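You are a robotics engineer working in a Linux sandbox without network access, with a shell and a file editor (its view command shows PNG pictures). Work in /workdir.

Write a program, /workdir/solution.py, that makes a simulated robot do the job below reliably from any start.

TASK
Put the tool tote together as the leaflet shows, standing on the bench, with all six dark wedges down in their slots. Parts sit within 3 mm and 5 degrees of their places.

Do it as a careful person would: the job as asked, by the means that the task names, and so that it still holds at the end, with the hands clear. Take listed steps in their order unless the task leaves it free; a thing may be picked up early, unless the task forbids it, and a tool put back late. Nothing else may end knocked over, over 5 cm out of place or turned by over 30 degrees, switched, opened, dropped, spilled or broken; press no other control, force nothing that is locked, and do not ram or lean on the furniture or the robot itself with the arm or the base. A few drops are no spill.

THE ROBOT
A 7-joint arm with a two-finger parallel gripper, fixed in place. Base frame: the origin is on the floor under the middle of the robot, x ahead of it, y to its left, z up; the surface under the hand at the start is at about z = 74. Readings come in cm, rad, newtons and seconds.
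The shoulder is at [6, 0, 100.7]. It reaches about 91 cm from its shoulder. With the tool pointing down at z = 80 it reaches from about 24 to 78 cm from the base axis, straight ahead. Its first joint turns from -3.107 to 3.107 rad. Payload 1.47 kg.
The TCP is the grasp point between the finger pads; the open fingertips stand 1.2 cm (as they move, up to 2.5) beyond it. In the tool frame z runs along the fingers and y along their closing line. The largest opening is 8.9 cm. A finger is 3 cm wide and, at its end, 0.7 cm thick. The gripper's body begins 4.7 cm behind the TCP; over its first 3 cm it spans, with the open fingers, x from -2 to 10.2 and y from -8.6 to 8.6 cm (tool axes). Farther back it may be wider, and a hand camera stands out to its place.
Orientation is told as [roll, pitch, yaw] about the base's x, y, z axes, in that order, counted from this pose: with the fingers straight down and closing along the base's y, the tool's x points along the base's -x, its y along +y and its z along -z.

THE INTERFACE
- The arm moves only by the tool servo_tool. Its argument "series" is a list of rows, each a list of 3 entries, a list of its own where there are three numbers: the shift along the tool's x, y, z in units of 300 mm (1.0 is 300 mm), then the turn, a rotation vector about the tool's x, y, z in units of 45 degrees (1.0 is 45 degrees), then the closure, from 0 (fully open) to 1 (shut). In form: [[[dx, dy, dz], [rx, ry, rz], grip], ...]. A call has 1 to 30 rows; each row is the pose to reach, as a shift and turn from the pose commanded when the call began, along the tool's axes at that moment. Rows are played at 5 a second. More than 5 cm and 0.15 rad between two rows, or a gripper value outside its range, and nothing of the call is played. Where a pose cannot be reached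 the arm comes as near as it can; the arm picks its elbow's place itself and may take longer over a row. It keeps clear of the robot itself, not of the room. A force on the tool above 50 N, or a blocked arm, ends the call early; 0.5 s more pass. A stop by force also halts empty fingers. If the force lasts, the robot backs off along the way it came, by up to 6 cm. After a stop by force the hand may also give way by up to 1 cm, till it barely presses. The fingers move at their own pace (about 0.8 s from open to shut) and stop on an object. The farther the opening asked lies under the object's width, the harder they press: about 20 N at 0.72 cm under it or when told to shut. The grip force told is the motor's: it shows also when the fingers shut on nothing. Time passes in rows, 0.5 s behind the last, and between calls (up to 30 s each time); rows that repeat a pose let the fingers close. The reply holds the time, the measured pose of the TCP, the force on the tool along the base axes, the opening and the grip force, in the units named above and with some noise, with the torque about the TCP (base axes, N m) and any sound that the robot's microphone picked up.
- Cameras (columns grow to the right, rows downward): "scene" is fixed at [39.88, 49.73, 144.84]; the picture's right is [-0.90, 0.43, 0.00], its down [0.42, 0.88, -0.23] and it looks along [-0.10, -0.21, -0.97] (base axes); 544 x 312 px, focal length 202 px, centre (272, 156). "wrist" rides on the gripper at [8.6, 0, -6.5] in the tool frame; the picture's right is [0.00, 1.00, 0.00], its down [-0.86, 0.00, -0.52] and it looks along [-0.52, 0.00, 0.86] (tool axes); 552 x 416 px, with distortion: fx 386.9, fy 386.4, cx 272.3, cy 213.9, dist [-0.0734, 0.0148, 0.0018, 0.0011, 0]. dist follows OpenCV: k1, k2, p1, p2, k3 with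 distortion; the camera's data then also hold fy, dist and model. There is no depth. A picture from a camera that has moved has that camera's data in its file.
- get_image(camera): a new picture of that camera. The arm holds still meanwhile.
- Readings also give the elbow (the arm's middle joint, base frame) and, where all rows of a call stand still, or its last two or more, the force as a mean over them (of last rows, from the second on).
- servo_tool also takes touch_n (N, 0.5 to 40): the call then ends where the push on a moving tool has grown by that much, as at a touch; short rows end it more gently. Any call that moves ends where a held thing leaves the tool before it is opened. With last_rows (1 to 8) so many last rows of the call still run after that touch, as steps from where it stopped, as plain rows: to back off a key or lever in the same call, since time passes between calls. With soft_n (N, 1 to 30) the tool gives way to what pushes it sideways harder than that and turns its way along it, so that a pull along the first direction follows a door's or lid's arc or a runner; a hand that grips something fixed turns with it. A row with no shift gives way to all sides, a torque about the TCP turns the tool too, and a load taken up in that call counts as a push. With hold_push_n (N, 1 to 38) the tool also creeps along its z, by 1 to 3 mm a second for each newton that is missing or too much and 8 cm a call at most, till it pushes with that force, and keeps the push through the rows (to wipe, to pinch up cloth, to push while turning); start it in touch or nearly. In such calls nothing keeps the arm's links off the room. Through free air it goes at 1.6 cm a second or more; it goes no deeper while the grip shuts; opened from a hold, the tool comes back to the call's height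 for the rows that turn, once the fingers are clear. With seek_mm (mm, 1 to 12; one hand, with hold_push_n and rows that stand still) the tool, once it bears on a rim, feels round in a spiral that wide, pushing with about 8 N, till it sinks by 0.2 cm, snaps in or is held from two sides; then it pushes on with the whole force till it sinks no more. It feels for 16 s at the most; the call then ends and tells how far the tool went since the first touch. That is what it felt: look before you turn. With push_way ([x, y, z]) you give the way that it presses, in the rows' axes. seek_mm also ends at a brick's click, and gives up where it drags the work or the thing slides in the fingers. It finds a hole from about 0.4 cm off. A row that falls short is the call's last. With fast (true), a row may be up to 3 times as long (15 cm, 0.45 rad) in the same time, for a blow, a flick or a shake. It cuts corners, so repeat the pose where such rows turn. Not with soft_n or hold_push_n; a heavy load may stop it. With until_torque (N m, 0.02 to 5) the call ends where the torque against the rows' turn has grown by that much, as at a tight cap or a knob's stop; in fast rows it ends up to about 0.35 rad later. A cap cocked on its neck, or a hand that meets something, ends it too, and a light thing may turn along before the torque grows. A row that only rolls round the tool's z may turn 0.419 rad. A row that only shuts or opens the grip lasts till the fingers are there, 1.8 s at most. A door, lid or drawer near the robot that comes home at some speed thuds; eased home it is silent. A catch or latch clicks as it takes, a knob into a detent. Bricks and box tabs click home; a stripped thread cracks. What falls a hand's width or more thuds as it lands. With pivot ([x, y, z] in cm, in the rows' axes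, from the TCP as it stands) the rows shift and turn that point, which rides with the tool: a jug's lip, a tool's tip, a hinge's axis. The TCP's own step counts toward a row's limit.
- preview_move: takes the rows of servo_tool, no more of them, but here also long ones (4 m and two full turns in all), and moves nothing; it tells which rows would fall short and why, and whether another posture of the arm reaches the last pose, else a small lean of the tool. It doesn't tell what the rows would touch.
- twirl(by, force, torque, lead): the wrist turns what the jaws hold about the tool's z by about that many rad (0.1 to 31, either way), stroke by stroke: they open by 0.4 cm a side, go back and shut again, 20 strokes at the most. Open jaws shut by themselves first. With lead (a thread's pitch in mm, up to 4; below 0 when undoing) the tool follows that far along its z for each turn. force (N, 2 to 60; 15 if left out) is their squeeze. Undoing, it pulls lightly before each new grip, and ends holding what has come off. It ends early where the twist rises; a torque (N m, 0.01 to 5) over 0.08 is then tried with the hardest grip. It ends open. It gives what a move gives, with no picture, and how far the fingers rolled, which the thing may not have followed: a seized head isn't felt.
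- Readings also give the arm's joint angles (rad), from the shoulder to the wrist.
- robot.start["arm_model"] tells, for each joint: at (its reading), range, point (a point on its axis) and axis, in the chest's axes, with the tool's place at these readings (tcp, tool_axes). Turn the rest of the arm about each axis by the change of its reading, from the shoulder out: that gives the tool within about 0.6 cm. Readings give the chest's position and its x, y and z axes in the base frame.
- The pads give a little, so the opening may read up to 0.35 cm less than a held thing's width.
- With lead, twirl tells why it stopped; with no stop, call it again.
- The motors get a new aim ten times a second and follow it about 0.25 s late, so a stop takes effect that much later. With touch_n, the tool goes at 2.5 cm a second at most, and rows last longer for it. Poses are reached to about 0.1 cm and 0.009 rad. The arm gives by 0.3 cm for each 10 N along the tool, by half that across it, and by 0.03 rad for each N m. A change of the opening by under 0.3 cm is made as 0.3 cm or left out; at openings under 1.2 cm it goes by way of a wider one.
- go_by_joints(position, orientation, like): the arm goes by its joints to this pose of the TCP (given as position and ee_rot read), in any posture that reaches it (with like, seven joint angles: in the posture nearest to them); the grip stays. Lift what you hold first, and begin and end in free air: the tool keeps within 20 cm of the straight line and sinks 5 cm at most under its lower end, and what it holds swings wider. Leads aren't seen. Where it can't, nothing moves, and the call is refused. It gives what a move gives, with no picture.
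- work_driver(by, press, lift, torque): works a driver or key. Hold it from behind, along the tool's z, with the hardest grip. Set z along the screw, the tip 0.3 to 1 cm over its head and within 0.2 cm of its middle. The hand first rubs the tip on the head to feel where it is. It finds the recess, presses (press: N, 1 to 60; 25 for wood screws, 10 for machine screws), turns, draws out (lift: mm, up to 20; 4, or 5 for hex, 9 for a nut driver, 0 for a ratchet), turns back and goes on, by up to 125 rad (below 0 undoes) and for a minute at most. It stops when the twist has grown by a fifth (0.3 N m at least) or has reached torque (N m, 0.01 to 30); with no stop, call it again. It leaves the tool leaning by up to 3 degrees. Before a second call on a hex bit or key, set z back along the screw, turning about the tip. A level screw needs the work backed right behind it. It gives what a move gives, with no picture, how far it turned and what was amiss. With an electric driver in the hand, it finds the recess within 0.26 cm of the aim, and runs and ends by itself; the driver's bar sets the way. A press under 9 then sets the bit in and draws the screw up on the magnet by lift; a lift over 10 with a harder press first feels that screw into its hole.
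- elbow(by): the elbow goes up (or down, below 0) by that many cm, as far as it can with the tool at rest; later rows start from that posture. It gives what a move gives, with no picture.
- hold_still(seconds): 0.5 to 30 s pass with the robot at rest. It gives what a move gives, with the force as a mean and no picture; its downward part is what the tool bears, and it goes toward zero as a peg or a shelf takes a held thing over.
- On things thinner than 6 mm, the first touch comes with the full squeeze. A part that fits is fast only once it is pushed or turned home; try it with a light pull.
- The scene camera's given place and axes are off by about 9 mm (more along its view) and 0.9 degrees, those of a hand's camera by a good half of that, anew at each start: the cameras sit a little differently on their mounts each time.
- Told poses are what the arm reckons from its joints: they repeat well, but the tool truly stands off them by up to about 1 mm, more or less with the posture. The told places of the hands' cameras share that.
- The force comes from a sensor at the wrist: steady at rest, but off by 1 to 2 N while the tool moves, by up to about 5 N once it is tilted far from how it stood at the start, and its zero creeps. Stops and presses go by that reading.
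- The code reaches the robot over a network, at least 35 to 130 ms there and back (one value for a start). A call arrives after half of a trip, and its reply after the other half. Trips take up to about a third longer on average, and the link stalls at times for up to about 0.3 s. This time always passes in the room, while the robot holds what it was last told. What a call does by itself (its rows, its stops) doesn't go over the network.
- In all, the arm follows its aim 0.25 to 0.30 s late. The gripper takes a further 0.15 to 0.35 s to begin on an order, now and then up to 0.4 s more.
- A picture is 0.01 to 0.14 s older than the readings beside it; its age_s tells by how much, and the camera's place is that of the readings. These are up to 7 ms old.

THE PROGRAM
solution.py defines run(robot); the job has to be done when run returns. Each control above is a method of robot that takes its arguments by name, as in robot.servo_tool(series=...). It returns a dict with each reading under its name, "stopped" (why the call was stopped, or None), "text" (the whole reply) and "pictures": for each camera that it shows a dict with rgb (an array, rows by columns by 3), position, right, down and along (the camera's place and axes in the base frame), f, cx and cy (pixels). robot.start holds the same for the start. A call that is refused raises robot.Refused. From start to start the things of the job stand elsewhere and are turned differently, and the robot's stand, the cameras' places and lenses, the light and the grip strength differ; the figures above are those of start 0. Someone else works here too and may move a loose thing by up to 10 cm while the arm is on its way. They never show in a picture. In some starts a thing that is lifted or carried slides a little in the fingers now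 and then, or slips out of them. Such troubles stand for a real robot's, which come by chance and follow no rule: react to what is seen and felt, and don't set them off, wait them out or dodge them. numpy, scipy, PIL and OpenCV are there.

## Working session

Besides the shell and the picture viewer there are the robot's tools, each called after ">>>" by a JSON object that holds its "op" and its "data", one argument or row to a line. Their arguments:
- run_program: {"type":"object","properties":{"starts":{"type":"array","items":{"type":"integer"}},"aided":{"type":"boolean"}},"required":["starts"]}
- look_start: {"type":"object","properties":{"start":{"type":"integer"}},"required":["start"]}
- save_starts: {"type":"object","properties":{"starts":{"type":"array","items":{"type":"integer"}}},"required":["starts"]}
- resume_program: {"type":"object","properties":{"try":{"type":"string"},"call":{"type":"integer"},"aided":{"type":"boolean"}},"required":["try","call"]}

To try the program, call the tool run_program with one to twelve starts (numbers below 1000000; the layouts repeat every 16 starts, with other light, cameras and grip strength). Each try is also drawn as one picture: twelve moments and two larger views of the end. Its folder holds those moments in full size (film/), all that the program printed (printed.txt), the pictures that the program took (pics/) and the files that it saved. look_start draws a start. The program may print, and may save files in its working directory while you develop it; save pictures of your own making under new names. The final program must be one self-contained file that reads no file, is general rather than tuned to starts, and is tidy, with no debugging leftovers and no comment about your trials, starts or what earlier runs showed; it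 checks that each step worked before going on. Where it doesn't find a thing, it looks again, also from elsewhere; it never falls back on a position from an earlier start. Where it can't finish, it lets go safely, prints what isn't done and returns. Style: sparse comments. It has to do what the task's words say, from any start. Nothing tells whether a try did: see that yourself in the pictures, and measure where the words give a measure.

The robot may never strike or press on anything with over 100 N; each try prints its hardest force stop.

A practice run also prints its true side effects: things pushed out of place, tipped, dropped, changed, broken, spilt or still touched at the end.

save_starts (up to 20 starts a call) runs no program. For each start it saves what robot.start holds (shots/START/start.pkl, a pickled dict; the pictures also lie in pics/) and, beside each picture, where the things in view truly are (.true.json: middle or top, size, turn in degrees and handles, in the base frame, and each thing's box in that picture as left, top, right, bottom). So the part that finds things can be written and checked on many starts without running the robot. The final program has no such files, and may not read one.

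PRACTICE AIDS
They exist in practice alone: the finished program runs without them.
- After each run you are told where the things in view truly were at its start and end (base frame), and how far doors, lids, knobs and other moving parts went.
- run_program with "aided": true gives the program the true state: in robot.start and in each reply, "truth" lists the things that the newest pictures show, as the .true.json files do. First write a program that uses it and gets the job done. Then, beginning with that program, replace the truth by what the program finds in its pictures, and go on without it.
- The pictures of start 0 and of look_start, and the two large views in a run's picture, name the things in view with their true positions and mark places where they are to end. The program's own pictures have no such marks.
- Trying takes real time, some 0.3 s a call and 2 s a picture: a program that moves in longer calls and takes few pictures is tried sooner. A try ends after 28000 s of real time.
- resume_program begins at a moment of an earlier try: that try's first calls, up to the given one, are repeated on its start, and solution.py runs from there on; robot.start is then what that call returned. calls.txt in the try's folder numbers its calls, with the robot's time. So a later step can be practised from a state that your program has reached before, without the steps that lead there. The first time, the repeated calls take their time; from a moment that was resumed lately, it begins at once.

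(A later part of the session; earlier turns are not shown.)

```bash
cd /workdir; cat src/40_bench.py; cat runs/051_start353/printed.txt | uniq -c | head -30; cat src/x_base.py
```

```text
# ---------------------------------------------------------------- the bench

class Chart:
    """A figure for each spot of the ground round the robot."""
    CELL, LOW = 0.5, -130
    SPOTS = floor_grid((LOW, LOW), (-LOW, -LOW), CELL)

    def __init__(self, values):
        self.values = values

    @classmethod
    def cells(cls, points):
        return np.clip(((points[..., :2] - cls.LOW) / cls.CELL + 0.5).astype(int), 0, len(cls.SPOTS) - 1)

    @classmethod
    def covered(cls, outlines):
        image = np.zeros(cls.SPOTS.shape[:2], np.uint8)
        for points in outlines:
            cv2.fillConvexPoly(image, cv2.convexHull(cls.cells(points).astype(np.int32)), 1)
        return image

    @classmethod
    def distances(cls, covered):
        return cls(cv2.distanceTransform(1 - covered, cv2.DIST_L2, 5) * cls.CELL)

    def __call__(self, points):
        cells = self.cells(points)
        return self.values[cells[..., 1], cells[..., 0]]


def cheapest_way(rates, places, first, last):
    """The cheapest chain of neighbouring cells in a grid, given each cell's place and its cost per cm."""
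    cells, edges = np.arange(rates.size).reshape(rates.shape), []
    rates, places = rates.ravel(), places.reshape(rates.size, -1)
    for step in list(itertools.product((-1, 0, 1), repeat=3))[:13]:
        a, b = (cells[tuple(slice(max(0, k), n + min(0, k)) for k, n in zip(way, cells.shape))].ravel()
                for way in (step, np.negative(step)))
        off = places[a] - places[b]
        costs = (norm(off[:, :-1]) + np.abs(off[:, -1]) + 0.01) * (rates[a] + rates[b])
        edges.append(np.c_[costs, a, b][costs < np.inf])
    costs, a, b = np.concatenate(edges).T
    graph = coo_matrix((costs, (a.astype(int), b.astype(int))), (rates.size,) * 2)
    towards, chain = csgraph.dijkstra(graph, False, cells[last], True)[1], [cells[first]]
    while towards[chain[-1]] >= 0:
        chain.append(towards[chain[-1]])
    return [np.unravel_index(cell, cells.shape) for cell in chain] if chain[-1] == cells[last] else None


class Bench:
    """Knows what stands where, and how to get about and look without touching it."""

    def __init__(self, robot):
        self.arm = Arm(robot)
        self.things, self.level, self.floor = [], 74.0, 0.0
        self.bottom = self.outline = self.square = self.ahead = self.visited = self.fence = None
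        self.held = self.hold = self.first_hold = self.width = None
        self.dice, self.unrest = np.random.default_rng(0), 0.0  # unrest grows while things go wrong

    def of(self, shape):
        return [thing for thing in self.things if thing.shape is shape]

    def set_outline(self, points, ahead):
        """The bench reaches at least as far as these points; the key stand lies along its edge."""
        self.square = spin(heading(self.of(STAND)[0].T[:, 0]) * Z) if self.of(STAND) else np.eye(4)
        local = carry(inv(self.square), points)
        rectangle = carry(self.square, box(*np.c_[local.min(0), local.max(0)].ravel()))
        self.outline = rectangle if self.of(STAND) else points
        self.ahead, self.visited = ahead[:2], self.arm.shoulder[None, :2]
        self.widen_fence(points)

    def widen_fence(self, points):
        """The hand keeps off the rack on the right and the wall behind, by staying near where things have stood."""
        left, rays = self.ahead[::-1] * [-1, 1], unit(points - self.arm.shoulder)[:, :2]
        k = np.arctan2(rays @ left, rays @ self.ahead).argmin()
        self.visited = np.r_[self.visited, points[:, :2], points[:, :2] + 20 * left, [points[k, :2] + 18 * rays[k]]]
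        self.fence = ConvexHull(self.visited).equations

    def beyond_fence(self, points):
        return (points[..., :2] @ self.fence[:, :2].T + self.fence[:, 2]).max(-1)

    def room(self, T, opening, most=2.0, floor=0.0):
        """The least gap round the hand at T and what it holds."""
        points = carry(T, np.concatenate([solid.hull for solid in hand(opening)]))
        least = min(points[:, 2].min() - self.level - floor, 11.5 - self.beyond_fence(points).max(), most)
        if self.held:
            least = min(least, carry(T @ self.hold, self.held.shape.hull)[:, 2].min() - self.level + 0.6)
        for thing in self.things:
            if thing is not self.held:
                there = inv(T) @ thing.T
                least = min(least, hand_gap(thing.shape, there, opening, most))
                if self.held:
                    least = min(least, self.held.shape.gap(thing.shape, inv(self.hold) @ there, most))
        return least

    def relief(self, things, margin):
        """How high a point has to be to clear these things by a margin; beyond the fence no height will do."""
        heights = np.zeros(Chart.SPOTS.shape[:2], np.float32)
        for skin in (thing.skin for thing in things):
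            np.maximum.at(heights, tuple(Chart.cells(skin).T[::-1]), skin[:, 2] + margin)
        size = 2 * round(margin / Chart.CELL) + 1
        heights = cv2.dilate(heights, cv2.getStructuringElement(cv2.MORPH_ELLIPSE, (size, size)))
        return Chart(np.where(Chart.distances(Chart.covered([self.visited])).values < 10, heights, 999))

    def low_way(self, goal, opening, headway):
        """Poses that carry what is held low over the bare bench, and round things or this high over them; or None.

        The way is sought over the tool's turn, and its distance and bearing from the robot.
        """
        arm, others = self.arm, [thing for thing in self.things if thing is not self.held]
        centre, ends = arm.shoulder * [1, 1, 0], np.array([arm.T, goal])
        stages = arm.forward(np.linspace(*arm.solve(ends)[0], 120))[0]
        stages[[0, -1]] = ends
        stages = np.array([pose((spin(-heading(T[:3, 3] - centre) * Z) @ T)[:3, :3]) for T in stages])
        turned = np.cumsum([0] + [norm(rotvec(inv(A) @ B)) + 1e-6 for A, B in zip(stages, stages[1:])])
        picked = np.searchsorted(turned, np.linspace(0, turned[-1], int(turned[-1] / 0.17) + 2))
        end_radii, end_bearings = norm((ends[:, :3, 3] - centre)[:, :2]), heading((ends[:, :3, 3] - centre).T)
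        radii, levels = np.union1d(np.arange(22, 80, 2), end_radii), self.level + np.arange(3, 46, 3.0)
        bearings = np.union1d(np.arange(end_bearings.min() - 0.4, end_bearings.max() + 0.4, 0.04), end_bearings)
        turns = np.array([spin(bearing * Z) for bearing in bearings])
        spots = centre + radii[:, None, None] * turns[:, :3, 0]
        reliefs = {margin: self.relief(others, margin) for margin in (1.0, 2.5)}
        nearness = 1 - Chart.distances(Chart.covered(thing.corners for thing in others)).values / 6
        beyond = Chart.distances(Chart.covered([self.outline])).values / 4
        harm = Chart(4 * nearness.clip(0) + 10 * beyond.clip(None, 1))
        rates, places = [], []
        for stage, angle in zip(stages[picked], turned[picked]):
            thing = underside(carry(stage @ self.hold, self.held.shape.skin), 1.5)
            points = np.r_[thing, underside(carry(stage, hand_skin(round(opening, 1))), 1.5)]
            points, sag = spots[:, :, None] + points @ turns[:, :3, :3].transpose(0, 2, 1), -thing[:, 2].min()
            at_end = np.any([(norm((spots - T[:3, 3])[..., :2]) < 5) & (abs(angle - own) < 0.1)
                             for T, own in zip(ends, turned[[0, -1]])], 0)
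            carried = np.arange(points.shape[2]) < len(thing)
            z = np.where(at_end, *((relief(points) - points[..., 2] + carried * max(0, headway - margin)).max(2)
                                   for margin, relief in reliefs.items()))
            z = z.clip(self.level + 2 - points[0, 0, :, 2].min())
            reached = arm.solve([shift(centre + r * X + level * Z) @ stage for r in radii for level in levels])[1]
            reached = reached.reshape(len(radii), 1, -1)
            options = np.where(reached & (levels > z[..., None] - 1.5), levels, np.inf).min(2)
            z = np.where(options < z + 1.5, z, options)
            drop = z - sag - self.level
            rates.append(1 + 0.3 * drop + (0.01 + harm(points[:, :, carried]).max(2)) * (1 + drop / 10))
            places.append(np.dstack([np.full(z.shape, 11 * angle), spots[..., :2], z.clip(None, 999)]))
        places = np.array(places)
        first, last = zip((0, -1), np.searchsorted(radii, end_radii), np.searchsorted(bearings, end_bearings))
        chain = cheapest_way(np.array(rates), places, first, last)
        if chain is None:
            return None
        stops, way = [shift(places[cell][1:]) @ turns[cell[2]] @ stages[picked[cell[0]]] for cell in chain], [arm.T]
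        for A, B in zip([arm.T] + stops, stops + [goal]):
            top = max(A[2, 3], B[2, 3])
            for T in shift((top - A[2, 3]) * Z) @ A, shift((top - B[2, 3]) * Z) @ B, B:
                way += line(way[-1], T, 0.25, 0.02) if np.abs(T - way[-1]).max() > 0.01 else []
        way = way[::5] + [goal]
        way[1:-1] = [blend(B, blend(A, C, 0.5), 0.5) for A, B, C in zip(way, way[1:], way[2:])]
        return way[1:]

    def raised(self, T, z, opening, tight):
        """A pose about over T at this height with a clear way between the two, and its joint angles."""
        inward, rise = unit((self.arm.shoulder - T[:3, 3]) * [1, 1, 0]), max(0, z - T[2, 3])
        back = -T[:3, 2] * [1, 1, 0] * min(rise, 8) / max(0.5, -T[2, 2])
        for lean in 0, back, 5 * np.cross(Z, inward), 5 * np.cross(inward, Z):
            options = np.array([shift(k * inward + lean + rise * Z) @ T for k in (0, 1, 2, 4, 7, 11, 16, -5, -10)])
            q, reached = self.arm.solve(options)
            top = options[reached.argmax()]
            if reached.any() and all(self.room(P, opening, 0.7) > tight for P in line(T, top, 1.5)):
                return top, q[reached.argmax()]

    def route(self, goal, opening):
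        """The lowest clear way, in two parts: up and across by the joints, then down."""
        here = self.arm.T
        tight = min(self.room(here, opening), max(self.room(goal, opening), -0.1), 0.7) - 0.15
        off = goal[:3, 3] - here[:3, 3]
        if (norm(off) < 5 or norm(off[:2]) < 2) and norm(rotvec(inv(here) @ goal)) < 0.3:
            if all(self.room(T, opening, 0.7) > tight for T in line(here, goal)):
                return [], line(here, goal)
        for headway in (2.5 if self.held.shape is WEDGE else 4.0, 1.0) if self.held else ():
            way = self.low_way(goal, opening, headway)
            if way and self.arm.solve(way)[1].all() and all(self.room(T, opening, 0.7) > tight for T in way):
                down = 1 + sum(1 for _ in itertools.takewhile(lambda T: norm((T - goal)[:2, 3]) < 0.3, way[-2::-1]))
                return way[:-down], way[-down:]
        for start in self.ways_out(opening, tight):
            for z in min(here[2, 3], goal[2, 3]) + np.array([0, 1.5, 3, 5, 7, 10, 13, 16, 20, 24, 29, 35]):
                tops = self.raised(start, z, opening, tight), self.raised(goal, z, opening, tight)
                if None in tops:
                    continue
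                (A, qa), (B, qb) = tops
                across = self.arm.between(qa, qb)[1:-1] + [B]
                if all(self.room(T, opening, 1.3, self.floor) > 1.2 for T in across[::-1]):
                    out = [] if start is here else line(here, start, 0.5)
                    return out + line(start, A, 1.5) + [A] + across + [B], line(B, goal, 1.5)
        raise Trouble('no clear way')

    def ways_out(self, opening, tight):
        """Where the hand may begin to rise: where it is, or after a small step out from under something."""
        here = self.arm.T
        yield here
        steps = [size * np.r_[np.cos(turn), np.sin(turn), 0.1]
                 for size in (1.5, 4, 8) for turn in np.arange(8) * np.pi / 4]
        starts = (shift(step) @ here for step in [-4 * here[:3, 2], *steps])
        yield from itertools.islice((
            start for start in starts if self.arm.solve(start)[1][0]
            and all(self.room(T, opening, 0.7) > tight for T in line(here, start, 0.5))
            and self.raised(start, self.level + 24, opening, tight)), 2)

    def go(self, poses, opening=None, **options):
        """Follows the poses, minding that what is held stays in the fingers."""
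        done = self.arm.follow(poses, opening, **options)
        if self.held:
            self.held.T = self.arm.T @ self.hold
            if not done:
                self.arm.force()
            if self.arm.opening < self.width - 0.55:
                thing, self.held = self.held, None
                thing.T = self.arm.measured @ self.hold
                thing.T, thing.lost = shift((self.level - thing.corners[:, 2].min()) * Z) @ thing.T, True
                self.arm.move(shift(3 * Z) @ self.arm.T, touch_n=8)
                raise Trouble(f'the {thing.shape.name} slipped out')
        return done

    def travel(self, goal, opening=None, descend=True):
        arm = self.arm
        if not self.held and abs(arm.joints[2]) > 0.35 and self.room(arm.T, arm.opening, 4) > 3.5:
            with contextlib.suppress(arm.robot.Refused):
                arm.by_joints(arm.T)
        across, down = self.route(goal, max(arm.opening, opening or 0))
        if self.floor:
            across, down = across + down, []
        here = arm.T
        lift = list(itertools.takewhile(lambda T: norm((T - here)[:3, 3]) < 3, across)) if self.held else []
        if not self.go(lift, touch_n=10):
            self.go(line(arm.T, here, 0.5))
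            raise Trouble(f'the {self.held.shape.name} is caught')
        if not self.go(across[len(lift):], opening) or not self.go(down if descend else [], opening, touch_n=12):
            self.go(line(arm.T, shift(2 * Z) @ arm.T))
            raise Trouble('stopped on the way')
        if norm((arm.measured - arm.T)[:3, 3]) > 0.2:
            arm.T = arm.measured

    def rise(self, z):
        """Goes about straight up to this height, if the way is clear."""
        T, opening = self.arm.T, self.arm.opening
        raised = self.raised(T, z, opening, min(self.room(T, opening), 0.7) - 0.15)
        if raised:
            self.go(line(T, raised[0], 1.5), touch_n=12)

    def viewpoint(self, target, distance, azimuth, slant=0.55):
        """A free tool pose from which the camera looks at the target, about as asked."""
        asked = np.array(list(itertools.product(np.arange(-7, 9) * np.pi / 8, (0.1, 0.32, 0.55, 0.8), (1, 1.2, 1.5))))
        asked = asked[np.argsort(np.abs(asked[:, 0]) + 2 * np.abs(asked[:, 1] - slant) + 2 * asked[:, 2])]
        poses = np.array([shift(target) @ spin((azimuth + turn) * Z) @ DOWN @ spin((tilt - 0.544) * -Y)
                          @ pose(CAMERA[:3, :3]) @ shift(0, 0, -distance * far) @ inv(CAMERA)
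                          for turn, tilt, far in asked])
        for T in poses[self.arm.solve(poses)[1]]:
            eye = (T @ CAMERA)[:3, 3]
            spots = target + np.outer(np.linspace(0.2, 1, 40), eye - target)
            if self.room(T, FULL, 2, self.floor) > 1.5 and all(
                    t.lost or t is self.held or t.shape.distance(carry(inv(t.T), spots)).min() > 0.3
                    for t in self.things):
                return T

    def view(self, target, distance, azimuth, slant=0.55):
        T = self.viewpoint(np.asarray(target, float), distance, azimuth, slant)
        if T is None:
            return []
        self.travel(T, FULL)
        return [self.arm.picture()]
     24 Trying again: no divider can be brought to its place.
      1 Not in place: divider, handle bar, wedge, wedge
import numpy as np, cv2, pickle
from scipy.spatial.transform import Rotation as Rot
DOWN=np.diag([-1.,1.,-1.])
def rz(a): return Rot.from_euler('z',a).as_matrix()
def unit(v): v=np.asarray(v,float); return v/np.linalg.norm(v)
class Arm:
    def __init__(s,robot):
        s.r=robot; s.last=robot.start; s.p,s.R=s.meas(); s.g=0.0; s.n=0
    def meas(s):
        return np.array(s.last['position'],float), Rot.from_euler('xyz',s.last['ee_rot']).as_matrix()@DOWN
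    def move(s,p,R=None,g=None,step=4.0,astep=0.13,**kw):
        p=np.asarray(p,float); R=s.R if R is None else R; g=s.g if g is None else g
        while True:
            d=s.R.T@(p-s.p); w=Rot.from_matrix(s.R.T@R).as_rotvec()
            n=max(1,int(np.ceil(max(np.linalg.norm(d)/step,np.linalg.norm(w)/astep))))
            m=min(n,28)
            rows=[[list(d*k/n/30),list(w*k/n/(np.pi/4)),g] for k in range(1,m+1)]
            if m==n: rows+= [rows[-1]]*2
            s.last=s.r.servo_tool(series=rows,**kw); s.g=g
            s.p=s.p+s.R@d*m/n; s.R=s.R@Rot.from_rotvec(w*m/n).as_matrix()
            pm,Rm=s.meas()
            if s.last['stopped'] or np.linalg.norm(pm-s.p)>0.6:
                print('SHORT',s.last['text']); s.p,s.R=pm,Rm; return False
            if m==n: return True
    def shot(s,name,cam='wrist'):
        o=s.r.get_image(camera=cam); pic=o['pictures'][cam]
        pickle.dump({k:v for k,v in o.items()},open(f'{name}.pkl','wb'))
        return pic
CAMP=np.array([8.6,0,-6.5]); CAMR=np.array([[0,1,0],[-0.8555,0,-0.5179],[-0.5179,0,0.8555]]).T
def view(cpos,target,az=None):
    a=unit(np.array(target,float)-cpos)
    h=a if az is None else np.array([np.cos(az),np.sin(az),0])
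    r=unit(np.cross([0,0,1],h)); r=unit(r-a*(r@a)); d=np.cross(a,r)
    R=Rot.from_matrix(np.c_[r,d,a]@CAMR.T).as_matrix()
    return np.array(cpos)-R@CAMP,R
class Kin:
    def __init__(s,start):
        m=start['arm_model']; s.q0=np.array(m['at']); s.lim=np.array(m['range'])
        C=np.array(start['chest axes']).T; o=np.array(start['chest position'])
        s.pt=np.array(m['point'])@C.T+o; ax=np.array(m['axis'])@C.T; s.ax=ax/np.linalg.norm(ax,axis=1)[:,None]
        s.tcp=C@np.array(m['tcp'])+o; s.R0=Rot.from_matrix(C@np.array(m['tool_axes']).T).as_matrix()
    def fk(s,q):
        R=np.eye(3); t=np.zeros(3); P=[];A=[]
        for i in range(7):
            P.append(R@s.pt[i]+t); A.append(R@s.ax[i])
            Q=cv2.Rodrigues(s.ax[i]*(q[i]-s.q0[i]))[0]
            t=t+R@(s.pt[i]-Q@s.pt[i]); R=R@Q
        return R@s.tcp+t,R@s.R0,np.array(P),np.array(A)
    def ik(s,p,R,q=None):
        if q is None:
            az=np.arctan2(p[1],p[0]-6); yaw=np.arctan2(-R[1,0],-R[0,0])
            q=np.array([az,0.3,0,1.3,0,1.0,(az-yaw+2*np.pi)%(2*np.pi)-np.pi])
        q=np.array(q,float)
        for it in range(60):
            t,Rt,P,A=s.fk(q); e=np.r_[p-t,30*cv2.Rodrigues(R@Rt.T)[0].ravel()]
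            if np.linalg.norm(e)<0.01: break
            J=np.vstack([np.cross(A,t-P).T,30*A.T]); J[:,2]*=0.2
            d=J.T@np.linalg.solve(J@J.T+np.eye(6),e); d[2]*=0.2
            q=np.clip(q+d*min(1,0.4/np.abs(d).max()),s.lim[:,0]+0.03,s.lim[:,1]-0.03)
        return q,np.linalg.norm(e)
def jump(A,K,p,R):
    q,e=K.ik(p,R)
    if e>0.1: print('no ik',np.round(p,1),q.round(2),e); return False
    try: A.last=A.r.go_by_joints(position=list(p),orientation=list(Rot.from_matrix(R@DOWN).as_euler('xyz')),like=list(q))
    except A.r.Refused as ex: print('refused',ex); return False
    A.p,A.R=A.meas(); print('jump',q.round(2),A.last['joint angles'],A.last['stopped'],A.last['clock']); return True
def go(A,K,p,R):
    q,e=K.ik(p,R)
    if e>0.1: print('no ik',np.round(p,1),q.round(2),e); return False
    q0=np.array(A.last['joint angles'])
    n=int(np.abs(q-q0).max()/0.8)+1
    for k in range(1,n+1):
        pp,RR,_,_=K.fk(q0+(q-q0)*k/n); A.move(pp,RR)
    print('go',q.round(2),A.last['joint angles']); return True
```

```bash
cd /workdir; sed -n 1,330p src/60_job.py
```

```text
# ---------------------------------------------------------------- handling

# Offsets to try in turn where a part does not enter: the way it can slide in the fingers, and square to that.
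NUDGES = 0.06 * np.array([(0, 0), (0, 0), (1, 0), (-1, 0), (0, 0.8), (0, -0.8), (2, 0), (-2, 0),
                          (0, 0), (3, 0), (-3, 0), (1, 0.8), (-1, -0.8), (1, -0.8), (-1, 0.8)])
LAG = np.repeat([0.1, 0.009], 3)


class Handler(Planner):
    """Takes things, sets them down and fits them."""

    def __init__(self, robot):
        super().__init__(robot)
        self.entered, self.fallen, self.taken_hold = None, False, None

    def take(self, plan):
        """Grips the thing as planned, after a last look at it."""
        arm, thing = self.arm, plan.thing
        thing.T = thought = thing.T @ plan.twin
        self.travel(thing.T @ plan.grip @ shift(0, 0, -HOVER), plan.width + SPARE)
        self.look_at(thing)
        if any(other.lost for other in self.things) or thing.shape.apart(thing.T, thought) > 0.8:
            raise Trouble('things have moved')
        grip = thing.T @ plan.grip
        if not self.go([grip @ shift(0, 0, -k) for k in (4.5, 3.5, 2.7, 2, 1.4, 0.9, 0.5, 0.2, 0)], touch_n=6):
            if norm(arm.T[:3, 3] - grip[:3, 3]) > 0.3:
                arm.move(grip @ shift(0, 0, -HOVER))
                self.bumps.append(grip)
                thing.lost = True
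                raise Trouble('the fingers met something')
            arm.move(shift(0.1 * Z) @ arm.T)
        arm.set_opening(0)
        self.width = plan.width
        if not -0.5 < arm.opening - plan.width < 0.25:
            self.let_go()
            self.bumps.append(grip)
            thing.lost = True
            raise Trouble(f'no grip on the {thing.shape.name}')
        self.held, self.fallen, thing.sought = thing, abs(thing.T[2, 2]) < 0.9, False
        self.hold = self.first_hold = between_pads(inv(arm.measured) @ thing.T, inv(plan.G))
        self.look(just_taken=True)
        self.taken_hold = self.hold

    def let_go(self):
        arm, self.held = self.arm, None
        arm.set_opening(self.width + SPARE)
        arm.follow([arm.T @ shift(0, 0, -k) for k in (0.4, 1, 2, 3, 4.5, HOVER)])

    def creep(self, way, length, most):
        """Goes on by single millimetres till the push reaches `most`. Tells whether it went all the way."""
        rest = self.arm.force()
        for _ in range(max(1, round(length / 0.1))):
            if not self.go([shift(0.1 * way) @ self.arm.T] * 4) or (rest - self.arm.felt) @ way > most:
                return False
        return True

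    def set_down(self, T):
        self.travel(shift(2.5 * Z) @ T @ inv(self.hold))
        self.look()
        over = shift(1.6 * Z) @ T @ inv(self.hold)
        self.go(line(self.arm.T, over, 0.4, 0.05) + line(over, shift(-1.1 * Z) @ over, 0.25), touch_n=4)
        self.creep(-Z, 2.5, 0.6)
        thing = self.held
        self.let_go()
        thing.T = T
        thing.stops += (thing.middle[:2],)
        self.look_at(thing)
        if thing.shape is SIDE and self.fallen and abs(T[2, 2]) > 0.9:  # which face has the grooves shows best now
            thing.lost = True

    def slide(self, T):
        """Slides the held thing over the bench."""
        self.go(line(self.arm.T, T @ inv(self.hold), 0.3), touch_n=8)
        self.let_go()
        self.look()

    def drag(self, thing):
        """Draws a thing that cannot be gripped into the open with the shut fingertips."""
        arm, poses = self.arm, self.plan_dragging(thing)
        if poses is None:
            raise Trouble(f'the {thing.shape.name} cannot be moved')
        self.travel(poses[0] @ shift(0, 0, -4), 0)
        self.go(line(arm.T, shift(0.4 * Z) @ poses[0], 0.4), touch_n=4)
        self.creep(-Z, 1.4, 3)
        step = shift(poses[1][:3, 3] - poses[0][:3, 3])
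        self.go(line(arm.T, step @ arm.T, 0.3), touch_n=8)
        self.go(line(arm.T, arm.T @ shift(0, 0, -4)))
        thing.T, thing.lost = step @ thing.T, True

    def aim(self, seat, left):
        """Where the held part is to stand before a gate."""
        way, closing = self.way_out(seat), self.arm.T[:3, 1]
        sliding = unit(np.cross(way, Z if seat.shape is END else closing))
        main, other = NUDGES[seat.misses % len(NUDGES)] * (2.5 if seat.shape is WEDGE else 1)
        if seat.rise:
            main, other = 2 * other, main
        offset = main * sliding + other * np.cross(way, sliding) * (seat.shape is not END)
        if seat.shape is SIDE:
            offset -= 0.02 * self.bottom.T[:3, :3] @ seat.aside  # the groove's inner wall guides it, the outer does not
        return shift(offset) @ self.place_of(seat, left) @ seat.stance

    def pivoting(self, seat, dip, swing=0.0):
        """A turn of the bar in its first hole."""
        hole = carry(self.place_of(seat), 10.7 * seat.way + 0.8 * Z)
        return spin_about(hole, dip * np.cross(self.way_out(seat), Z) + swing * Z)

    def confirm(self, seat):
        """Makes sure that the last look showed nothing against going on with the held part."""
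        thing = self.held
        slid = not self.held_seen or (seat.rise and thing.shape.apart(self.hold, self.taken_hold) > 1.3)
        if slid and thing is not self.entered and self.depth_left(seat, thing.T) < seat.start + seat.rise:
            self.withdraw(seat, seat.start + seat.rise)
        if self.bottom.lost or slid:
            raise Trouble(f'the {thing.shape.name} has slid in the fingers' if slid else 'the tote has moved')

    def align(self, seat, gate):
        """Brings the held part square before a gate. Returns how far it is from it.

        The servo comes to rest up to half a millimetre off, anew after each small detour;
        so it makes detours until the picture shows the part in line.
        """
        arm, thing, R = self.arm, self.held, self.bottom.T[:3, :3]
        way, aside = R @ seat.way, R @ seat.aside
        leads = [-14 * seat.way + 0.8 * Z] if seat.shape is HANDLE else seat.leads
        across = np.eye(3) - np.outer(way, way) - (np.outer(Z, Z) if seat.shape is END else 0)
        slack = np.where(seat.aside, 1, 2 if seat.rise else 1) * (3 if seat.shape is WEDGE else 1)
        errors = [np.zeros(6)]
        for k in range(7):
            lag = np.clip(np.mean(errors[1:] or errors, 0), -LAG, LAG)
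            goal = self.aim(seat, gate + 0.28) @ inv(self.hold) @ shift(-lag[:3]) @ spin(-lag[3:])
            if gate == seat.gates[0]:
                detour = shift(0.9 * way + 0.35 * (aside + np.cross(way, aside))) @ goal @ spin([0.025] * 3)
            else:
                detour = shift(0.4 * way) @ self.pivoting(seat, 0.025, 0.025) @ goal
            if seat.shape is END:
                goal = shift(0.2 * Z) @ goal
            back = shift(0.4 * way) @ arm.T
            self.go([back] + line(back, detour, 0.5) + [detour] + line(detour, goal, 0.4) + [goal])
            if seat.shape is END:
                self.creep(-Z, 0.7, 1.5)
            commanded, view = arm.T, self.look()
            self.bottom.lost |= not self.tote_seen
            self.confirm(seat)
            off = inv(commanded) @ view.tool
            errors.append(np.r_[off[:3, 3], rotvec(off)])
            left = self.depth_left(seat, thing.T) - seat.rise / 2
            wanted = self.aim(seat, left)
            miss = carry(thing.T, leads) - carry(wanted, leads)
            if seat.shape is END:  # it stands on the bench, whatever height the picture suggests
                rays = carry(wanted, leads) - view.T[:3, 3]
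                miss -= rays * miss[:, 2:] / rays[:, 2:]
            miss, skew = (np.abs(miss @ across @ R) / slack).max(), norm(rotvec(inv(wanted) @ thing.T)) / slack.min()
            if max(miss / 0.03, skew / 0.007) < 1 + 0.18 * k:
                break
        return left - gate

    def heel_and_toe(self, seat, gap):
        """Lowers a board's heel into its groove, moves it up to the groove's floor, and brings the toe in as well."""
        along = unit(np.subtract(*carry(self.held.T, seat.leads)) * [1, 1, 0])
        if not self.creep(-Z, gap + 0.6 * seat.rise, 1.2):
            return False
        self.creep(along, 0.3 if seat.shape is SIDE else 0.4, 1.0)
        if not self.creep(-Z, 0.9 * seat.rise, 1.5 if seat.shape is SIDE else 3):
            return False
        T = self.held.T
        level = shift(-0.1 * along) @ T @ spin_about(seat.leads[1], -rotvec(seat.stance)) @ inv(T)
        return self.go(line(self.arm.T, level @ self.arm.T, 0.3, 0.015))

    def withdraw(self, seat, left):
        """Draws the held part straight back till its leads have this much left."""
        way, thing = self.way_out(seat), self.held
        depths = (carry(thing.T, seat.leads) - carry(self.place_of(seat), seat.leads)) @ way
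        least = self.depth_left(seat, thing.T) if seat.shape is HANDLE else depths.min()
        self.go(line(self.arm.T, shift(max(0.2, left - least) * way) @ self.arm.T, 0.3), touch_n=12)

    def enter(self, seat, gate):
        thing = self.held
        for _ in range(4 if seat.rise else 7):
            gap = self.align(seat, gate)
            if seat.rise:
                free = self.heel_and_toe(seat, gap)
            else:
                depth, most = {END: (0.8, 6), WEDGE: (0.4, 5), HANDLE: (0.4, 2)}[seat.shape]
                free = self.creep(-self.way_out(seat), max(gap, 0) + depth, most)
            self.look()
            inside = gate - self.depth_left(seat, thing.T)
            if free and (inside > 0.08 and self.astray(seat, thing.T) < 0.35 if seat.rise else inside > 0.18):
                seat.misses, self.entered = 0, thing
                return
            seat.misses += 1
            self.withdraw(seat, gate + 0.6)
        raise Trouble(f'the {seat.shape.name} does not enter')

    def pass_ledge(self, seat):
        """Brings a side past the tops of its grooves' outer walls, which begin lower than the inner ones."""
        arm, thing = self.arm, self.held
        for nudge in 0.03, 0.08, 0.05, 0.13:
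            start = shift(-nudge * self.bottom.T[:3, :3] @ seat.aside) @ self.place_of(seat, 8.2) @ inv(thing.T) @ arm.T
            self.go(line(arm.T, start, 0.25, 0.02) + [start] + line(start, shift(-1.2 * Z) @ start, 0.2), touch_n=5)
            self.look()
            if self.astray(seat, thing.T) < 0.25 and self.depth_left(seat, thing.T) < 7.3:
                return
            self.withdraw(seat, 8.2)

    def advance(self, seat, left):
        """Slides the held part along its way till this much is left; draws it out again where it sticks."""
        arm, thing, stride, snags = self.arm, self.held, 2.0, 0
        way, now = self.way_out(seat), self.depth_left(seat, thing.T)
        while now > left + 0.15:
            if snags > 3 or self.bottom.lost or self.astray(seat, thing.T) > 0.45:
                self.withdraw(seat, seat.start)
                self.entered = None
                raise Trouble(f'the {seat.shape.name} sticks')
            step, start = min(now - left, stride), self.place_of(seat, now) @ inv(self.hold) if snags else arm.T
            if not self.go(line(arm.T, start, 0.3) + line(start, shift(-step * way) @ start, 0.25), touch_n=7):
                self.go([shift(0.2 * way) @ arm.T] * 2)
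            self.look()
            before, now = now, self.depth_left(seat, thing.T)
            stride, snags = (5.0, snags) if before - now > 0.5 * step else (1.0, snags + 1)

    def stir(self, T, way):
        """Frees a bar that binds by small moves across its way."""
        sides = 0 * Z, np.cross(way, Z), np.cross(Z, way), Z, -Z, 0 * Z
        self.go([shift(0.15 * side) @ T for side in sides for _ in range(2)] + [T])

    def feed(self, seat, left):
        """Carries the bar on through the first end till this much is left, or the fingers come up to an end.

        An end that it rubs leans over and binds it: so it goes tip down, and gives way to the hole's walls.
        """
        arm, bar, way = self.arm, self.held, self.way_out(seat)
        rest, ease, snags = arm.force(), np.zeros(3), 0
        while True:
            now = self.depth_left(seat, bar.T)
            stride = min(3, now - left, self.stroke_from(seat, arm.T))
            if stride < 0.3:
                return
            if snags > 6 or self.bottom.lost:
                raise Trouble('the handle bar sticks')
            start, goal = (shift(ease) @ self.pivoting(seat, 0.03) @ self.place_of(seat, depth) @ inv(self.hold)
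                           for depth in (now, now - stride))
            self.go(line(arm.T, start, 0.4) + line(start, goal, 0.25), touch_n=2.5)
            push = arm.force() - rest
            if abs(push[2]) > 1.5:
                ease = np.clip(ease + 0.02 * push[2] * Z, -0.15, 0.15)
            if push @ way > 1.5:
                self.stir(shift(0.5 * way) @ arm.T, way)
            self.look()
            snags += self.depth_left(seat, bar.T) > now - 0.5

    def thread(self, seat, left):
        """Brings the bar's tip through the second end. Where it catches, the end leans away and holds the push."""
        arm, way = self.arm, self.way_out(seat)
        self.withdraw(seat, seat.gates[1] + 0.6)
        self.enter(seat, seat.gates[1])
        rest = arm.force()
        for _ in range(round((self.depth_left(seat, self.held.T) - left) / 0.1)):
            self.go([shift(-0.1 * way) @ arm.T] * 4)
            if (arm.felt - rest) @ way > 0.8:
                self.stir(arm.T, way)
                if (arm.felt - rest) @ way > 2:
                    break

    def insert(self, seat, until):
        thing = self.held
        if thing is not self.entered:
            for descend in False, True:
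                self.travel(self.approach(seat) @ inv(self.hold), descend=descend)
                self.look()
                self.bottom.lost |= descend and not self.tote_seen
                self.confirm(seat)
            home = self.place_of(seat, until) @ inv(self.hold)
            if not self.arm.solve(home)[1][0] or any(
                    hand_gap(part.shape, inv(home) @ part.T, self.width + 1, 0.2) < -0.05 for part in self.tote()):
                raise Trouble(f'the {seat.shape.name} has slid in the fingers')
            self.enter(seat, seat.gates[0])
        way = self.way_out(seat)
        if seat.shape is HANDLE:
            self.feed(seat, max(until, seat.gates[1] + 0.7))
            if until < seat.gates[1] and self.depth_left(seat, thing.T) < seat.gates[1] + 1.2:
                self.thread(seat, until)
        elif seat.shape is WEDGE:
            self.go(line(self.arm.T, shift((until + 0.3 - self.depth_left(seat, thing.T)) * Z) @ self.arm.T, 0.25),
                    touch_n=7)
            self.creep(-Z, until + 0.6, 2)
        else:
            if seat.shape is SIDE and self.depth_left(seat, thing.T) > 7.3:
                self.pass_ledge(seat)
            self.advance(seat, 0.3)
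            self.creep(-way, 0.7, 5 if seat.shape is END else 2)
        self.leave(seat)

    def leave(self, seat):
        """Lets go of a part in its seat."""
        thing = self.held
        left = self.depth_left(seat, thing.T)
        self.let_go()
        stays_short = seat.shape is HANDLE or (seat.shape is END and left > 0.5)
        self.check(seat, thing, [self.look()], left if stays_short else 0)

    def fit_in_seat(self, seat, thing, views, left):
        """Takes the thing to have this much depth left, unless the pictures clearly show otherwise."""
        shape, others = thing.shape, [other for other in self.things if other is not thing]
        expected, guided = self.place_of(seat, left), seat.way[2] > 0
        if shape is HANDLE:  # in one hole only, it hangs tip down or tail down
            guesses = [self.pivoting(seat, dip) @ expected for dip in (0.06, -0.09)]
        else:
            guesses = [self.place_of(seat, depth) for depth in np.arange(0, min(seat.gates[-1], 4.5) + 0.3, 0.4)]
        fits = [Fit([Thing(shape, T)], views, others, GUIDED if guided else ANYHOW / 10, spans=NEAR)
                for T in [expected, *guesses]]
        for spread, spans in (ANYHOW / 10, NEAR), (ANYHOW, WIDE):
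            fit = Fit([thing], views, others, spread, spans=spans)
            if not guided or shape.apart(fit.T, self.place_of(seat, self.depth_left(seat, fit.T))) > 0.8:
                fits.append(fit)
        fit, *rivals = (lengthwise(thing, fit, views, others) if shape is HANDLE else fit for fit in fits)
        if seat.rise and fit.score > 0.5:  # a board's long edges fit as well a little higher
            rivals = [rival for rival in rivals if shape.apart(rival.T, fit.T) > 1.2]
        return best_of([fit] + [rival for rival in rivals if rival.merit > 1.35 * fit.merit + 3
                                and (shape is HANDLE or rival.score > fit.score + 0.1)])

    def check(self, seat, thing, views, left=0.0, felt_home=False):
        """Sees where a thing sits that should have this much depth left, and counts it in if it is home."""
        fit = self.fit_in_seat(seat, thing, views, left)
        thing.T = fit.T
        if seat.shape is HANDLE and self.in_holes(seat, fit.T).all():
            thing.T = self.place_of(seat, self.depth_left(seat, fit.T))
            thing.T = Fit([thing], views, self.things, IN_HOLES, thing.T, NEAR).T
            for key in (key for key in self.steps[5] if key.thing):  # a wedge in the bar goes with it
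                key.thing.T = shift(self.depth_left(seat, thing.T) * self.way_out(seat)) @ self.bottom.T @ key.T
```

```bash
cd /workdir; sed -n 330,580p src/60_job.py; ls runs/051_start353 | head; head -5 runs/051_start353/calls.txt | cut -c1-200; ls runs/051_start353/pics | head -8
```

```text
                key.thing.T = shift(self.depth_left(seat, thing.T) * self.way_out(seat)) @ self.bottom.T @ key.T
        thing.lost, seat.thing, thing.seat = fit.score < 0.27, None, None
        place, middle = self.place_of(seat), seat.shape.middle
        off = inv(place) @ thing.T
        miss = carry(off, middle) - middle
        if seat.way[2]:  # it cannot sink too far, and the hand tells its height better than a picture
            miss[2] -= np.clip(miss[2], -0.5, 0.3 * felt_home)
        if not thing.lost and norm(rotvec(off)) < 0.08 and norm(miss) < (0.15 if seat.shape is HANDLE else 0.25):
            thing.T, seat.thing, thing.seat = place @ levelled(off, 0), thing, seat

    def press(self, seat, wedge):
        """Pushes a wedge that stands proud down with the shut fingertips, and feels where it ends."""
        arm, aside, rows = self.arm, self.bottom.T[:3, :3] @ seat.aside, self.seat_grips(seat, seat.short)
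        grips = (shift(k * aside) @ self.place_of(seat) @ grasps_of(WEDGE).G[i]
                 for i, _, _ in rows for k in (0, 0.2, 0.4))
        grip = next((T for T in grips if self.hindrances([shift(k * Z) @ T for k in (1, 3, 4.6)], 0, self.tote())
                     in (set(), {wedge})), None)
        if grip is None:
            raise Trouble('a wedge is out of reach')
        over = shift(4.6 * Z) @ grip
        self.travel(over, 0)
        touched = not self.go(line(over, shift(0.4 * Z) @ grip, 0.15), touch_n=8)
        proud = max(0, hand(0)[0].gap(WEDGE, inv(arm.measured) @ self.place_of(seat)))
        self.go(line(arm.T, over) + line(over, over @ shift(0, 0, -2)), 4.0)
        wedge.T = self.place_of(seat, proud)
        self.check(seat, wedge, [self.look()], proud, touched and proud < 0.2)
        wedge.lost |= not touched and not seat.thing

    def pushing_pose(self, seat, left):
        """A tool pose with the shut fingertips against the bar's tail when it is home, free from this far back."""
        way, tips = self.way_out(seat), np.concatenate(finger_blocks(0, -0.05)[::2])
        for lean, quarters in itertools.product((0, 0.25, -0.25), (1, 3, 0, 2)):
            outward = unit((self.bottom.T[:3, 3] + 14 * way - self.arm.shoulder) * [1, 1, 0])
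            T = spin(lean * np.cross(outward, Z)) @ spin((heading(way) + quarters * QUARTER) * Z) @ DOWN
            corners = carry(T, tips)
            touching = carry(T, 2.4 * Z) * (1 - np.abs(Z)) - way * (way @ carry(T, 2.4 * Z) - (corners @ way).min())
            T = shift(carry(self.place_of(seat), 14 * seat.way + 0.35 * Z) - touching - corners[:, 2].min() * Z) @ T
            poses = np.array([shift(depth * way + rise * Z) @ T for depth, rise in ((0, 0), (left, 0), (left, 4))])
            if self.arm.solve(poses)[1].all() and self.room(poses[1], 0) > 0.2:
                return T
        raise Trouble('the handle bar is out of reach')

    def push(self, seat, bar):
        """Pushes the bar home by its tail with the shut fingers: held fast, it would bind in its two holes.

        The fingers may touch it some way before their outline does; each stroke narrows down by how much.
        """
        arm, left, early = self.arm, self.depth_left(seat, bar.T), 0.9
        home = inv(self.place_of(seat)) @ self.pushing_pose(seat, left + 1.5)
        self.travel(shift(4 * Z) @ self.place_of(seat, left + 1.5) @ home, 0)
        self.travel(self.place_of(seat, left + 1.5) @ home)
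        reached = np.inf
        for _ in range(6):
            expected = max(0, min(left, reached - early))
            bar.T = self.place_of(seat, expected)
            self.check(seat, bar, [self.look()], expected)
            left = self.depth_left(seat, bar.T)
            if left < 0.08 or bar.lost or self.bottom.lost or not self.in_holes(seat, bar.T).all():
                break
            seat.thing = bar.seat = None
            early = min(early, reached - left)
            self.go(line(arm.T, self.place_of(seat, early) @ home, 0.2), touch_n=2.5)
            reached = self.depth_left(seat, arm.measured @ inv(home))
            self.go(line(arm.T, shift(0.6 * self.way_out(seat)) @ arm.T, 0.3))
        self.go(line(arm.T, shift(4 * Z) @ arm.T))


# ---------------------------------------------------------------- the job

class Job(Handler):
    def __init__(self, robot):
        super().__init__(robot)
        self.put_aside, self.target = [], None

    def move_aside(self, thing, waiting=()):
        """Sets the thing down in a free place: upright, or else on a face from which it can be stood upright."""
        if thing.shape is HANDLE and len(self.tote()) > 2 and self.engaged(self.steps[4][0], thing.T):
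            raise Trouble('the handle bar is in the way')
        plan = self.plan_moving(thing, waiting)
        if not plan and len(self.tote()) == 1 and distance_between(thing, self.bottom) < 3:
            sliding = self.plan_sliding([thing])
            if sliding and not sliding.blockers & set(waiting):
                self.site = sliding.goal
                return self.carry_out(sliding, self.slide, [thing, *waiting])
        for other in set(waiting) & set(self.loose()) - {self.entered, *self.put_aside}:
            if not plan and distance_between(thing, other) < 8:
                self.put_aside.append(other)
                plan = self.plan_moving(other, self.loose())
        if not plan or plan.blockers & set(waiting):
            plan = self.plan_drawing(thing)
            return self.carry_out(plan, self.slide) if plan else self.drag(thing)
        self.carry_out(plan, self.set_down, waiting)

    def choose(self, seats):
        """The best of these seats to fill next, and a plan for it."""
        options = []
        for seat in seats:
            for seat.way in (X, -X) if seat.shape is HANDLE else (seat.way,):
                plan = self.plan_fitting(seat, self.loose(seat.shape), seat.start)
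                options += [(plan, seat, seat.way)] if plan else []
        if not options:
            return seats[0], None
        plan, seat, seat.way = min(options, key=lambda option: option[0].cost)
        return seat, plan

    def prepare(self):
        """Makes one move that is better made before the ends stand. Tells whether there was any."""
        if not list(self.good_sites(self.bottom.T[None], 0.5)):
            plan = self.plan_sliding()
            if plan:
                self.site = plan.goal
                self.carry_out(plan, self.slide)
                return True
        self.site = None
        for thing in self.loose():
            if (distance_between(thing, self.bottom) < 12 and thing.shape is not END and thing not in self.put_aside
                    and not self.stays_at_hand(thing)):
                self.put_aside.append(thing)
                self.move_aside(thing)
                return True
        return False

    def carry_out(self, plan, then, waiting=()):
        """Takes the thing and goes on with it; but first clears away one thing that is in the way."""
        if plan.blockers:
            return self.move_aside(min(plan.blockers, key=lambda other: other.shape.radius), [plan.thing, *waiting])
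        self.take(plan)
        then(plan.goal)

    def find_lost(self):
        """Finds a lost thing, and sees what else has been disturbed there. Tells whether any was lost."""
        thing = next((thing for thing in [self.bottom, *self.things] if thing.lost), None)
        if thing:
            views = self.find_again(thing, [self.place_of(seat, left) for seat in self.open_seats(thing.shape)
                                            for left in np.arange(0, min(seat.gates[-1], 4), 0.8)])
            self.review(views)
            self.check_seats(views)
        return thing is not None

    def do_next(self):
        for _ in range(5):
            if not self.find_lost():
                break
        self.skyline = self.relief(self.things, 7)
        seats = self.open_seats()
        shape = seats[0].shape
        if not self.loose(shape):
            self.find_missing()
        if len(self.tote()) == 1 and self.prepare():
            return
        begun = [(seat, thing) for seat in seats for thing in self.loose(shape) if self.engaged(seat, thing.T)]
        seat, self.entered = begun[0] if begun else (None, None)
        if begun:
            if shape is HANDLE and self.depth_left(seat, self.entered.T) < 0:
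                seat.way = -seat.way
            left = self.depth_left(seat, self.entered.T)
            if shape is WEDGE or (shape is HANDLE and self.in_holes(seat, self.entered.T).all()):
                seat.misses += 1
                if seat.misses % 4:
                    return (self.press if shape is WEDGE else self.push)(seat, self.entered)
            plan = self.plan_fitting(seat, [self.entered], max(left, seat.gates[1]) if shape is HANDLE else left)
            if shape is WEDGE and left > 1.2:  # it stands on its tip, and is better put in afresh
                self.entered = None
        else:
            seat, plan = self.choose(seats)
        if plan:
            self.target = seat
            self.carry_out(plan, functools.partial(self.insert, seat))
        elif self.loose(shape) and self.seat_grips(seat, seat.start) and not begun:
            self.move_aside(min(self.loose(shape), key=lambda thing: -thing.T[2, 2]))
        else:
            raise Trouble(f'no {shape.name} can be brought to its place')

    def free_hand(self):
        """Leaves what is held in its seat if it has entered, else in a free place or right below."""
        thing, seat = self.held, self.target
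        if thing and thing is self.bottom:
            self.let_go()
        elif thing and seat and seat.shape is thing.shape and (thing is self.entered or self.engaged(seat, thing.T)):
            self.leave(seat)
        elif thing:
            self.look()
            if self.bottom.lost:
                self.find_tote_from_above()
            spot = self.spot_for_held()
            if spot is not None:
                with contextlib.suppress(Trouble):
                    self.set_down(spot)
            if self.held:
                height = thing.corners[:, 2].min() - self.level
                self.go(line(self.arm.T, shift(-height * Z) @ self.arm.T, 0.3), touch_n=3)
                self.let_go()
                thing.lost = True

    def check_seats(self, views):
        """Reopens the seats whose parts are seen not to be in place.

        An end that is wedged cannot have left; a part that its weight keeps down has to be seen clearly elsewhere.
        """
        wedges = [seat.thing for seat in self.steps[1] if seat.thing]
        for thing in self.tote() if self.tote_seen else ():
            wedged = thing.shape is END and any(norm(wedge.middle - thing.middle) < 10 for wedge in wedges)
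            fit = Fit([thing], views, self.things, IN_PLAY, spans=(2, 2))
            if thing.seat and not wedged and fit.count > 25 and (fit.score < 0.5 or thing.shape is HANDLE):
                rival = thing.seat.way[2] and self.fit_in_seat(thing.seat, thing, views, 0)
                if not rival or (rival.score > 0.6 and thing.shape.apart(rival.T, thing.T) > 0.8):
                    self.check(thing.seat, thing, views)

    def inspect(self):
        frame = self.facing(self.bottom.T)
        views = [view for v, azimuth in ((-9, 0.9), (-9, -1.9), (9, -0.9), (9, 1.9))
                 for view in self.view(carry(frame, (0, v, 19)), 24, heading(frame[:, 0]) + azimuth)]
        self.track_tote(views)
        self.check_seats(views)
        self.find_lost()

    def assemble(self):
        most, idle, troubles = 1, 0, 0
        while self.open_seats() and idle < 24:
            try:
                self.free_hand()
                if troubles and troubles % 4 == 0:
                    troubles += 1
                    self.inspect()
                self.unrest = 0.3 * min(max(0, troubles - 1, idle - 10), 5)
                self.do_next()
                if not self.open_seats():
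                    self.inspect()
            except (Trouble, self.arm.robot.Refused) as trouble:
                troubles += 1
                print(f'Trying again: {trouble}.')
            idle += 1
            if len(self.tote()) > most:
                most, idle, troubles, self.put_aside = len(self.tote()), 0, 0, []

    def stand_clear(self):
        self.free_hand()
        self.rise(self.level + 32)


def run(robot):
    job = Job(robot)
    for steps in (job.survey, job.assemble), (job.stand_clear,):
        try:
            for step in steps:
                step()
        except (Trouble, robot.Refused) as trouble:
            print(f'Stopped: {trouble}.')
    missing = [seat.shape.name for step in job.steps for seat in step if not seat.thing]
    print('Not in place: ' + ', '.join(missing) if missing else 'The tote is assembled.')
calls.txt
film
film.png
pics
printed.txt
solution.py
1 0.8 s servo_tool
2 0.9 s get_image
3 7.1 s go_by_joints
4 10.3 s servo_tool
5 10.4 s get_image
000_scene.json
000_scene.png
000_wrist.json
000_wrist.png
002_scene.json
002_scene.png
006_wrist.json
006_wrist.png
```

```bash
cd /workdir; cat src/30_arm.py | sed -n 1,200p | grep -n "def picture" -A 32; sed -n 1,70p runs/051_start353/calls.txt | awk '{printf "%s:%s ", $1,$4}'; echo; ls runs/051_start353/pics | sort -n | grep png | head -40 | tr '\n' ' '; cat tmp/t6.py; ls shots | tr '\n' ' '
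```

```text
125:    def picture(self):
126-        """A view from the hand's camera, whose told place gives the tool's pose more finely than the readings."""
127-        view, mounts = self.view_of('wrist', self.camera, self.opening), self.camera.mounts
128-        mounts.append((inv(self.measured) @ view.told)[:3, 3])
129-        view.tool = view.told @ inv(pose(CAMERA[:3, :3], np.median(mounts, 0)))
130-        return view
131-
132-    def view_of(self, name, camera, opening=None):
133-        return View(camera.develop(lambda: self.robot.get_image(camera=name)['pictures'][name]), camera, opening)
134-
135-
136-@functools.lru_cache(None)
137-def hand_solids(opening):
138-    knuckle, half = tip_reach(opening) - 5.9, max(5, opening / 2 + 4.15)
139-    return Solid(finger_blocks(opening)), Solid([
140-        box(-2, 2, -half, half, -9, knuckle), box(-3.8, 3.8, -5.2, 5.2, -15, -7.7), box(-5, 5, -5, 5, -31, -15),
141-        box(6.8, 10.4, -2, 2, -8.8, -4.5), box(2, 8, -1, 1, -15, -7)])
142-
143-
144-def hand(opening):
145-    return hand_solids(round(float(opening), 1))
146-
147-
148-@functools.lru_cache(None)
149-def hand_skin(opening):
150-    fingers, body = hand(opening)
151-    return np.r_[skin_of(fingers.blocks, 1.3), skin_of(body.blocks, 2.4)]
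152-
153-
154-def hand_gap(shape, T, opening, most):
155-    """How far the hand is from a shape at T in the tool's frame; its body keeps some more room."""
156-    fingers, body = hand(opening)
157-    return min(fingers.gap(shape, T, most), body.gap(shape, T, most + 0.4) - 0.4)
1:servo_tool 2:get_image 3:go_by_joints 4:servo_tool 5:get_image 6:servo_tool 7:get_image 8:servo_tool 9:servo_tool 10:get_image 11:servo_tool 12:servo_tool 13:get_image 14:servo_tool 15:get_image 16:servo_tool 17:servo_tool 18:get_image 19:servo_tool 20:servo_tool 21:get_image 22:servo_tool 23:get_image 24:servo_tool 25:get_image 26:servo_tool 27:get_image 28:servo_tool 29:get_image 30:servo_tool 31:get_image 32:servo_tool 33:servo_tool 34:get_image 35:servo_tool 36:servo_tool 37:get_image 38:servo_tool 39:get_image 40:servo_tool 41:servo_tool 42:servo_tool 43:get_image 44:servo_tool 45:get_image 46:go_by_joints 47:servo_tool 48:get_image 49:servo_tool 50:get_image 51:servo_tool 52:servo_tool 53:get_image 54:servo_tool 55:servo_tool 56:servo_tool 57:get_image 58:servo_tool 59:servo_tool 60:get_image 61:servo_tool 62:servo_tool 63:servo_tool 64:servo_tool 65:get_image 66:servo_tool 67:servo_tool 68:servo_tool 69:servo_tool 70:servo_tool 
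000_scene.png 000_wrist.png 002_scene.png 006_wrist.png 009_wrist.png 013_wrist.png 017_wrist.png 020_wrist.png 024_wrist.png 028_wrist.png 031_wrist.png 033_wrist.png 036_wrist.png 038_wrist.png 041_wrist.png 045_wrist.png 049_wrist.png 052_wrist.png 058_wrist.png 060_wrist.png 064_wrist.png 066_wrist.png 070_wrist.png 075_wrist.png 078_wrist.png 084_wrist.png 096_wrist.png 101_wrist.png 104_wrist.png 110_wrist.png 121_wrist.png 127_wrist.png 131_wrist.png 136_wrist.png 147_wrist.png 151_wrist.png 154_wrist.png 159_wrist.png 170_wrist.png 173_wrist.png exec(open('/workdir/tmp/ck.py').read()) if '_load' in open('/workdir/solution.py').read() else exec(open('/workdir/solution.py').read())
import glob,json,os
from PIL import Image
fs=sorted(glob.glob('/workdir/runs/051_start353/pics/*wrist.png'),key=lambda f:int(os.path.basename(f).split('_')[0]))
cam=Camera(); out=[]
for f in fs[:22]+fs[-30:]:
    p=json.load(open(f[:-4]+'.json')); p['rgb']=np.asarray(Image.open(f).convert('RGB'))
    v=View(p,cam); uv,ok=v.project(np.array([[32.5,57.7,76.0]]))
    if ok[0]:
        u,w=uv[0].astype(int); im=cv2.copyMakeBorder(p['rgb'],90,90,90,90,0)[w:w+180,u:u+180]
        im=cv2.resize(im[...,::-1],None,fx=2,fy=2,interpolation=cv2.INTER_CUBIC); cv2.putText(im,os.path.basename(f)[:4],(3,18),0,.6,(0,0,255),2); out.append(im)
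print(len(out)); out=out[:12]
while len(out)%4: out.append(out[0]*0)
cv2.imwrite('/workdir/tmp/v.png',np.vstack([np.hstack(out[i:i+4]) for i in range(0,len(out),4)]))
0 1 10 100 1000 1001 1002 1003 1004 1005 1006 1007 1008 1009 101 1010 1011 1012 1013 1014 1015 1016 1017 1018 102 1020 1021 1022 1023 1024 1025 1026 1027 1028 1029 103 1030 1031 1032 1033 1034 1035 1036 1037 1038 1039 104 1040 1041 1042 1043 1044 1045 1046 1047 1048 1049 105 1050 1051 1052 1053 1054 1055 1056 1057 1058 1059 106 1060 1061 1062 1063 1064 1065 1066 1067 1068 1069 107 1070 1071 1072 1073 1074 1075 1076 1077 1078 1079 108 1080 1081 1082 1083 1084 1085 1086 1087 1088 1089 109 1090 1091 1092 1093 1094 1095 1096 1097 1098 1099 11 110 1106 111 112 1122 113 1138 114 115 1154 116 117 1170 118 1186 119 12 1202 1218 1234 1250 1266 1282 1298 13 1314 1330 1346 1362 1378 1394 14 1410 15 2 274 3 4 5 6 7 8 9 
```

>>> {"op": "save_starts", "data": {
  "starts": [353]
}}

```text
shots/353: start.pkl, pics/000_scene.true.json, pics/000_wrist.true.json
```

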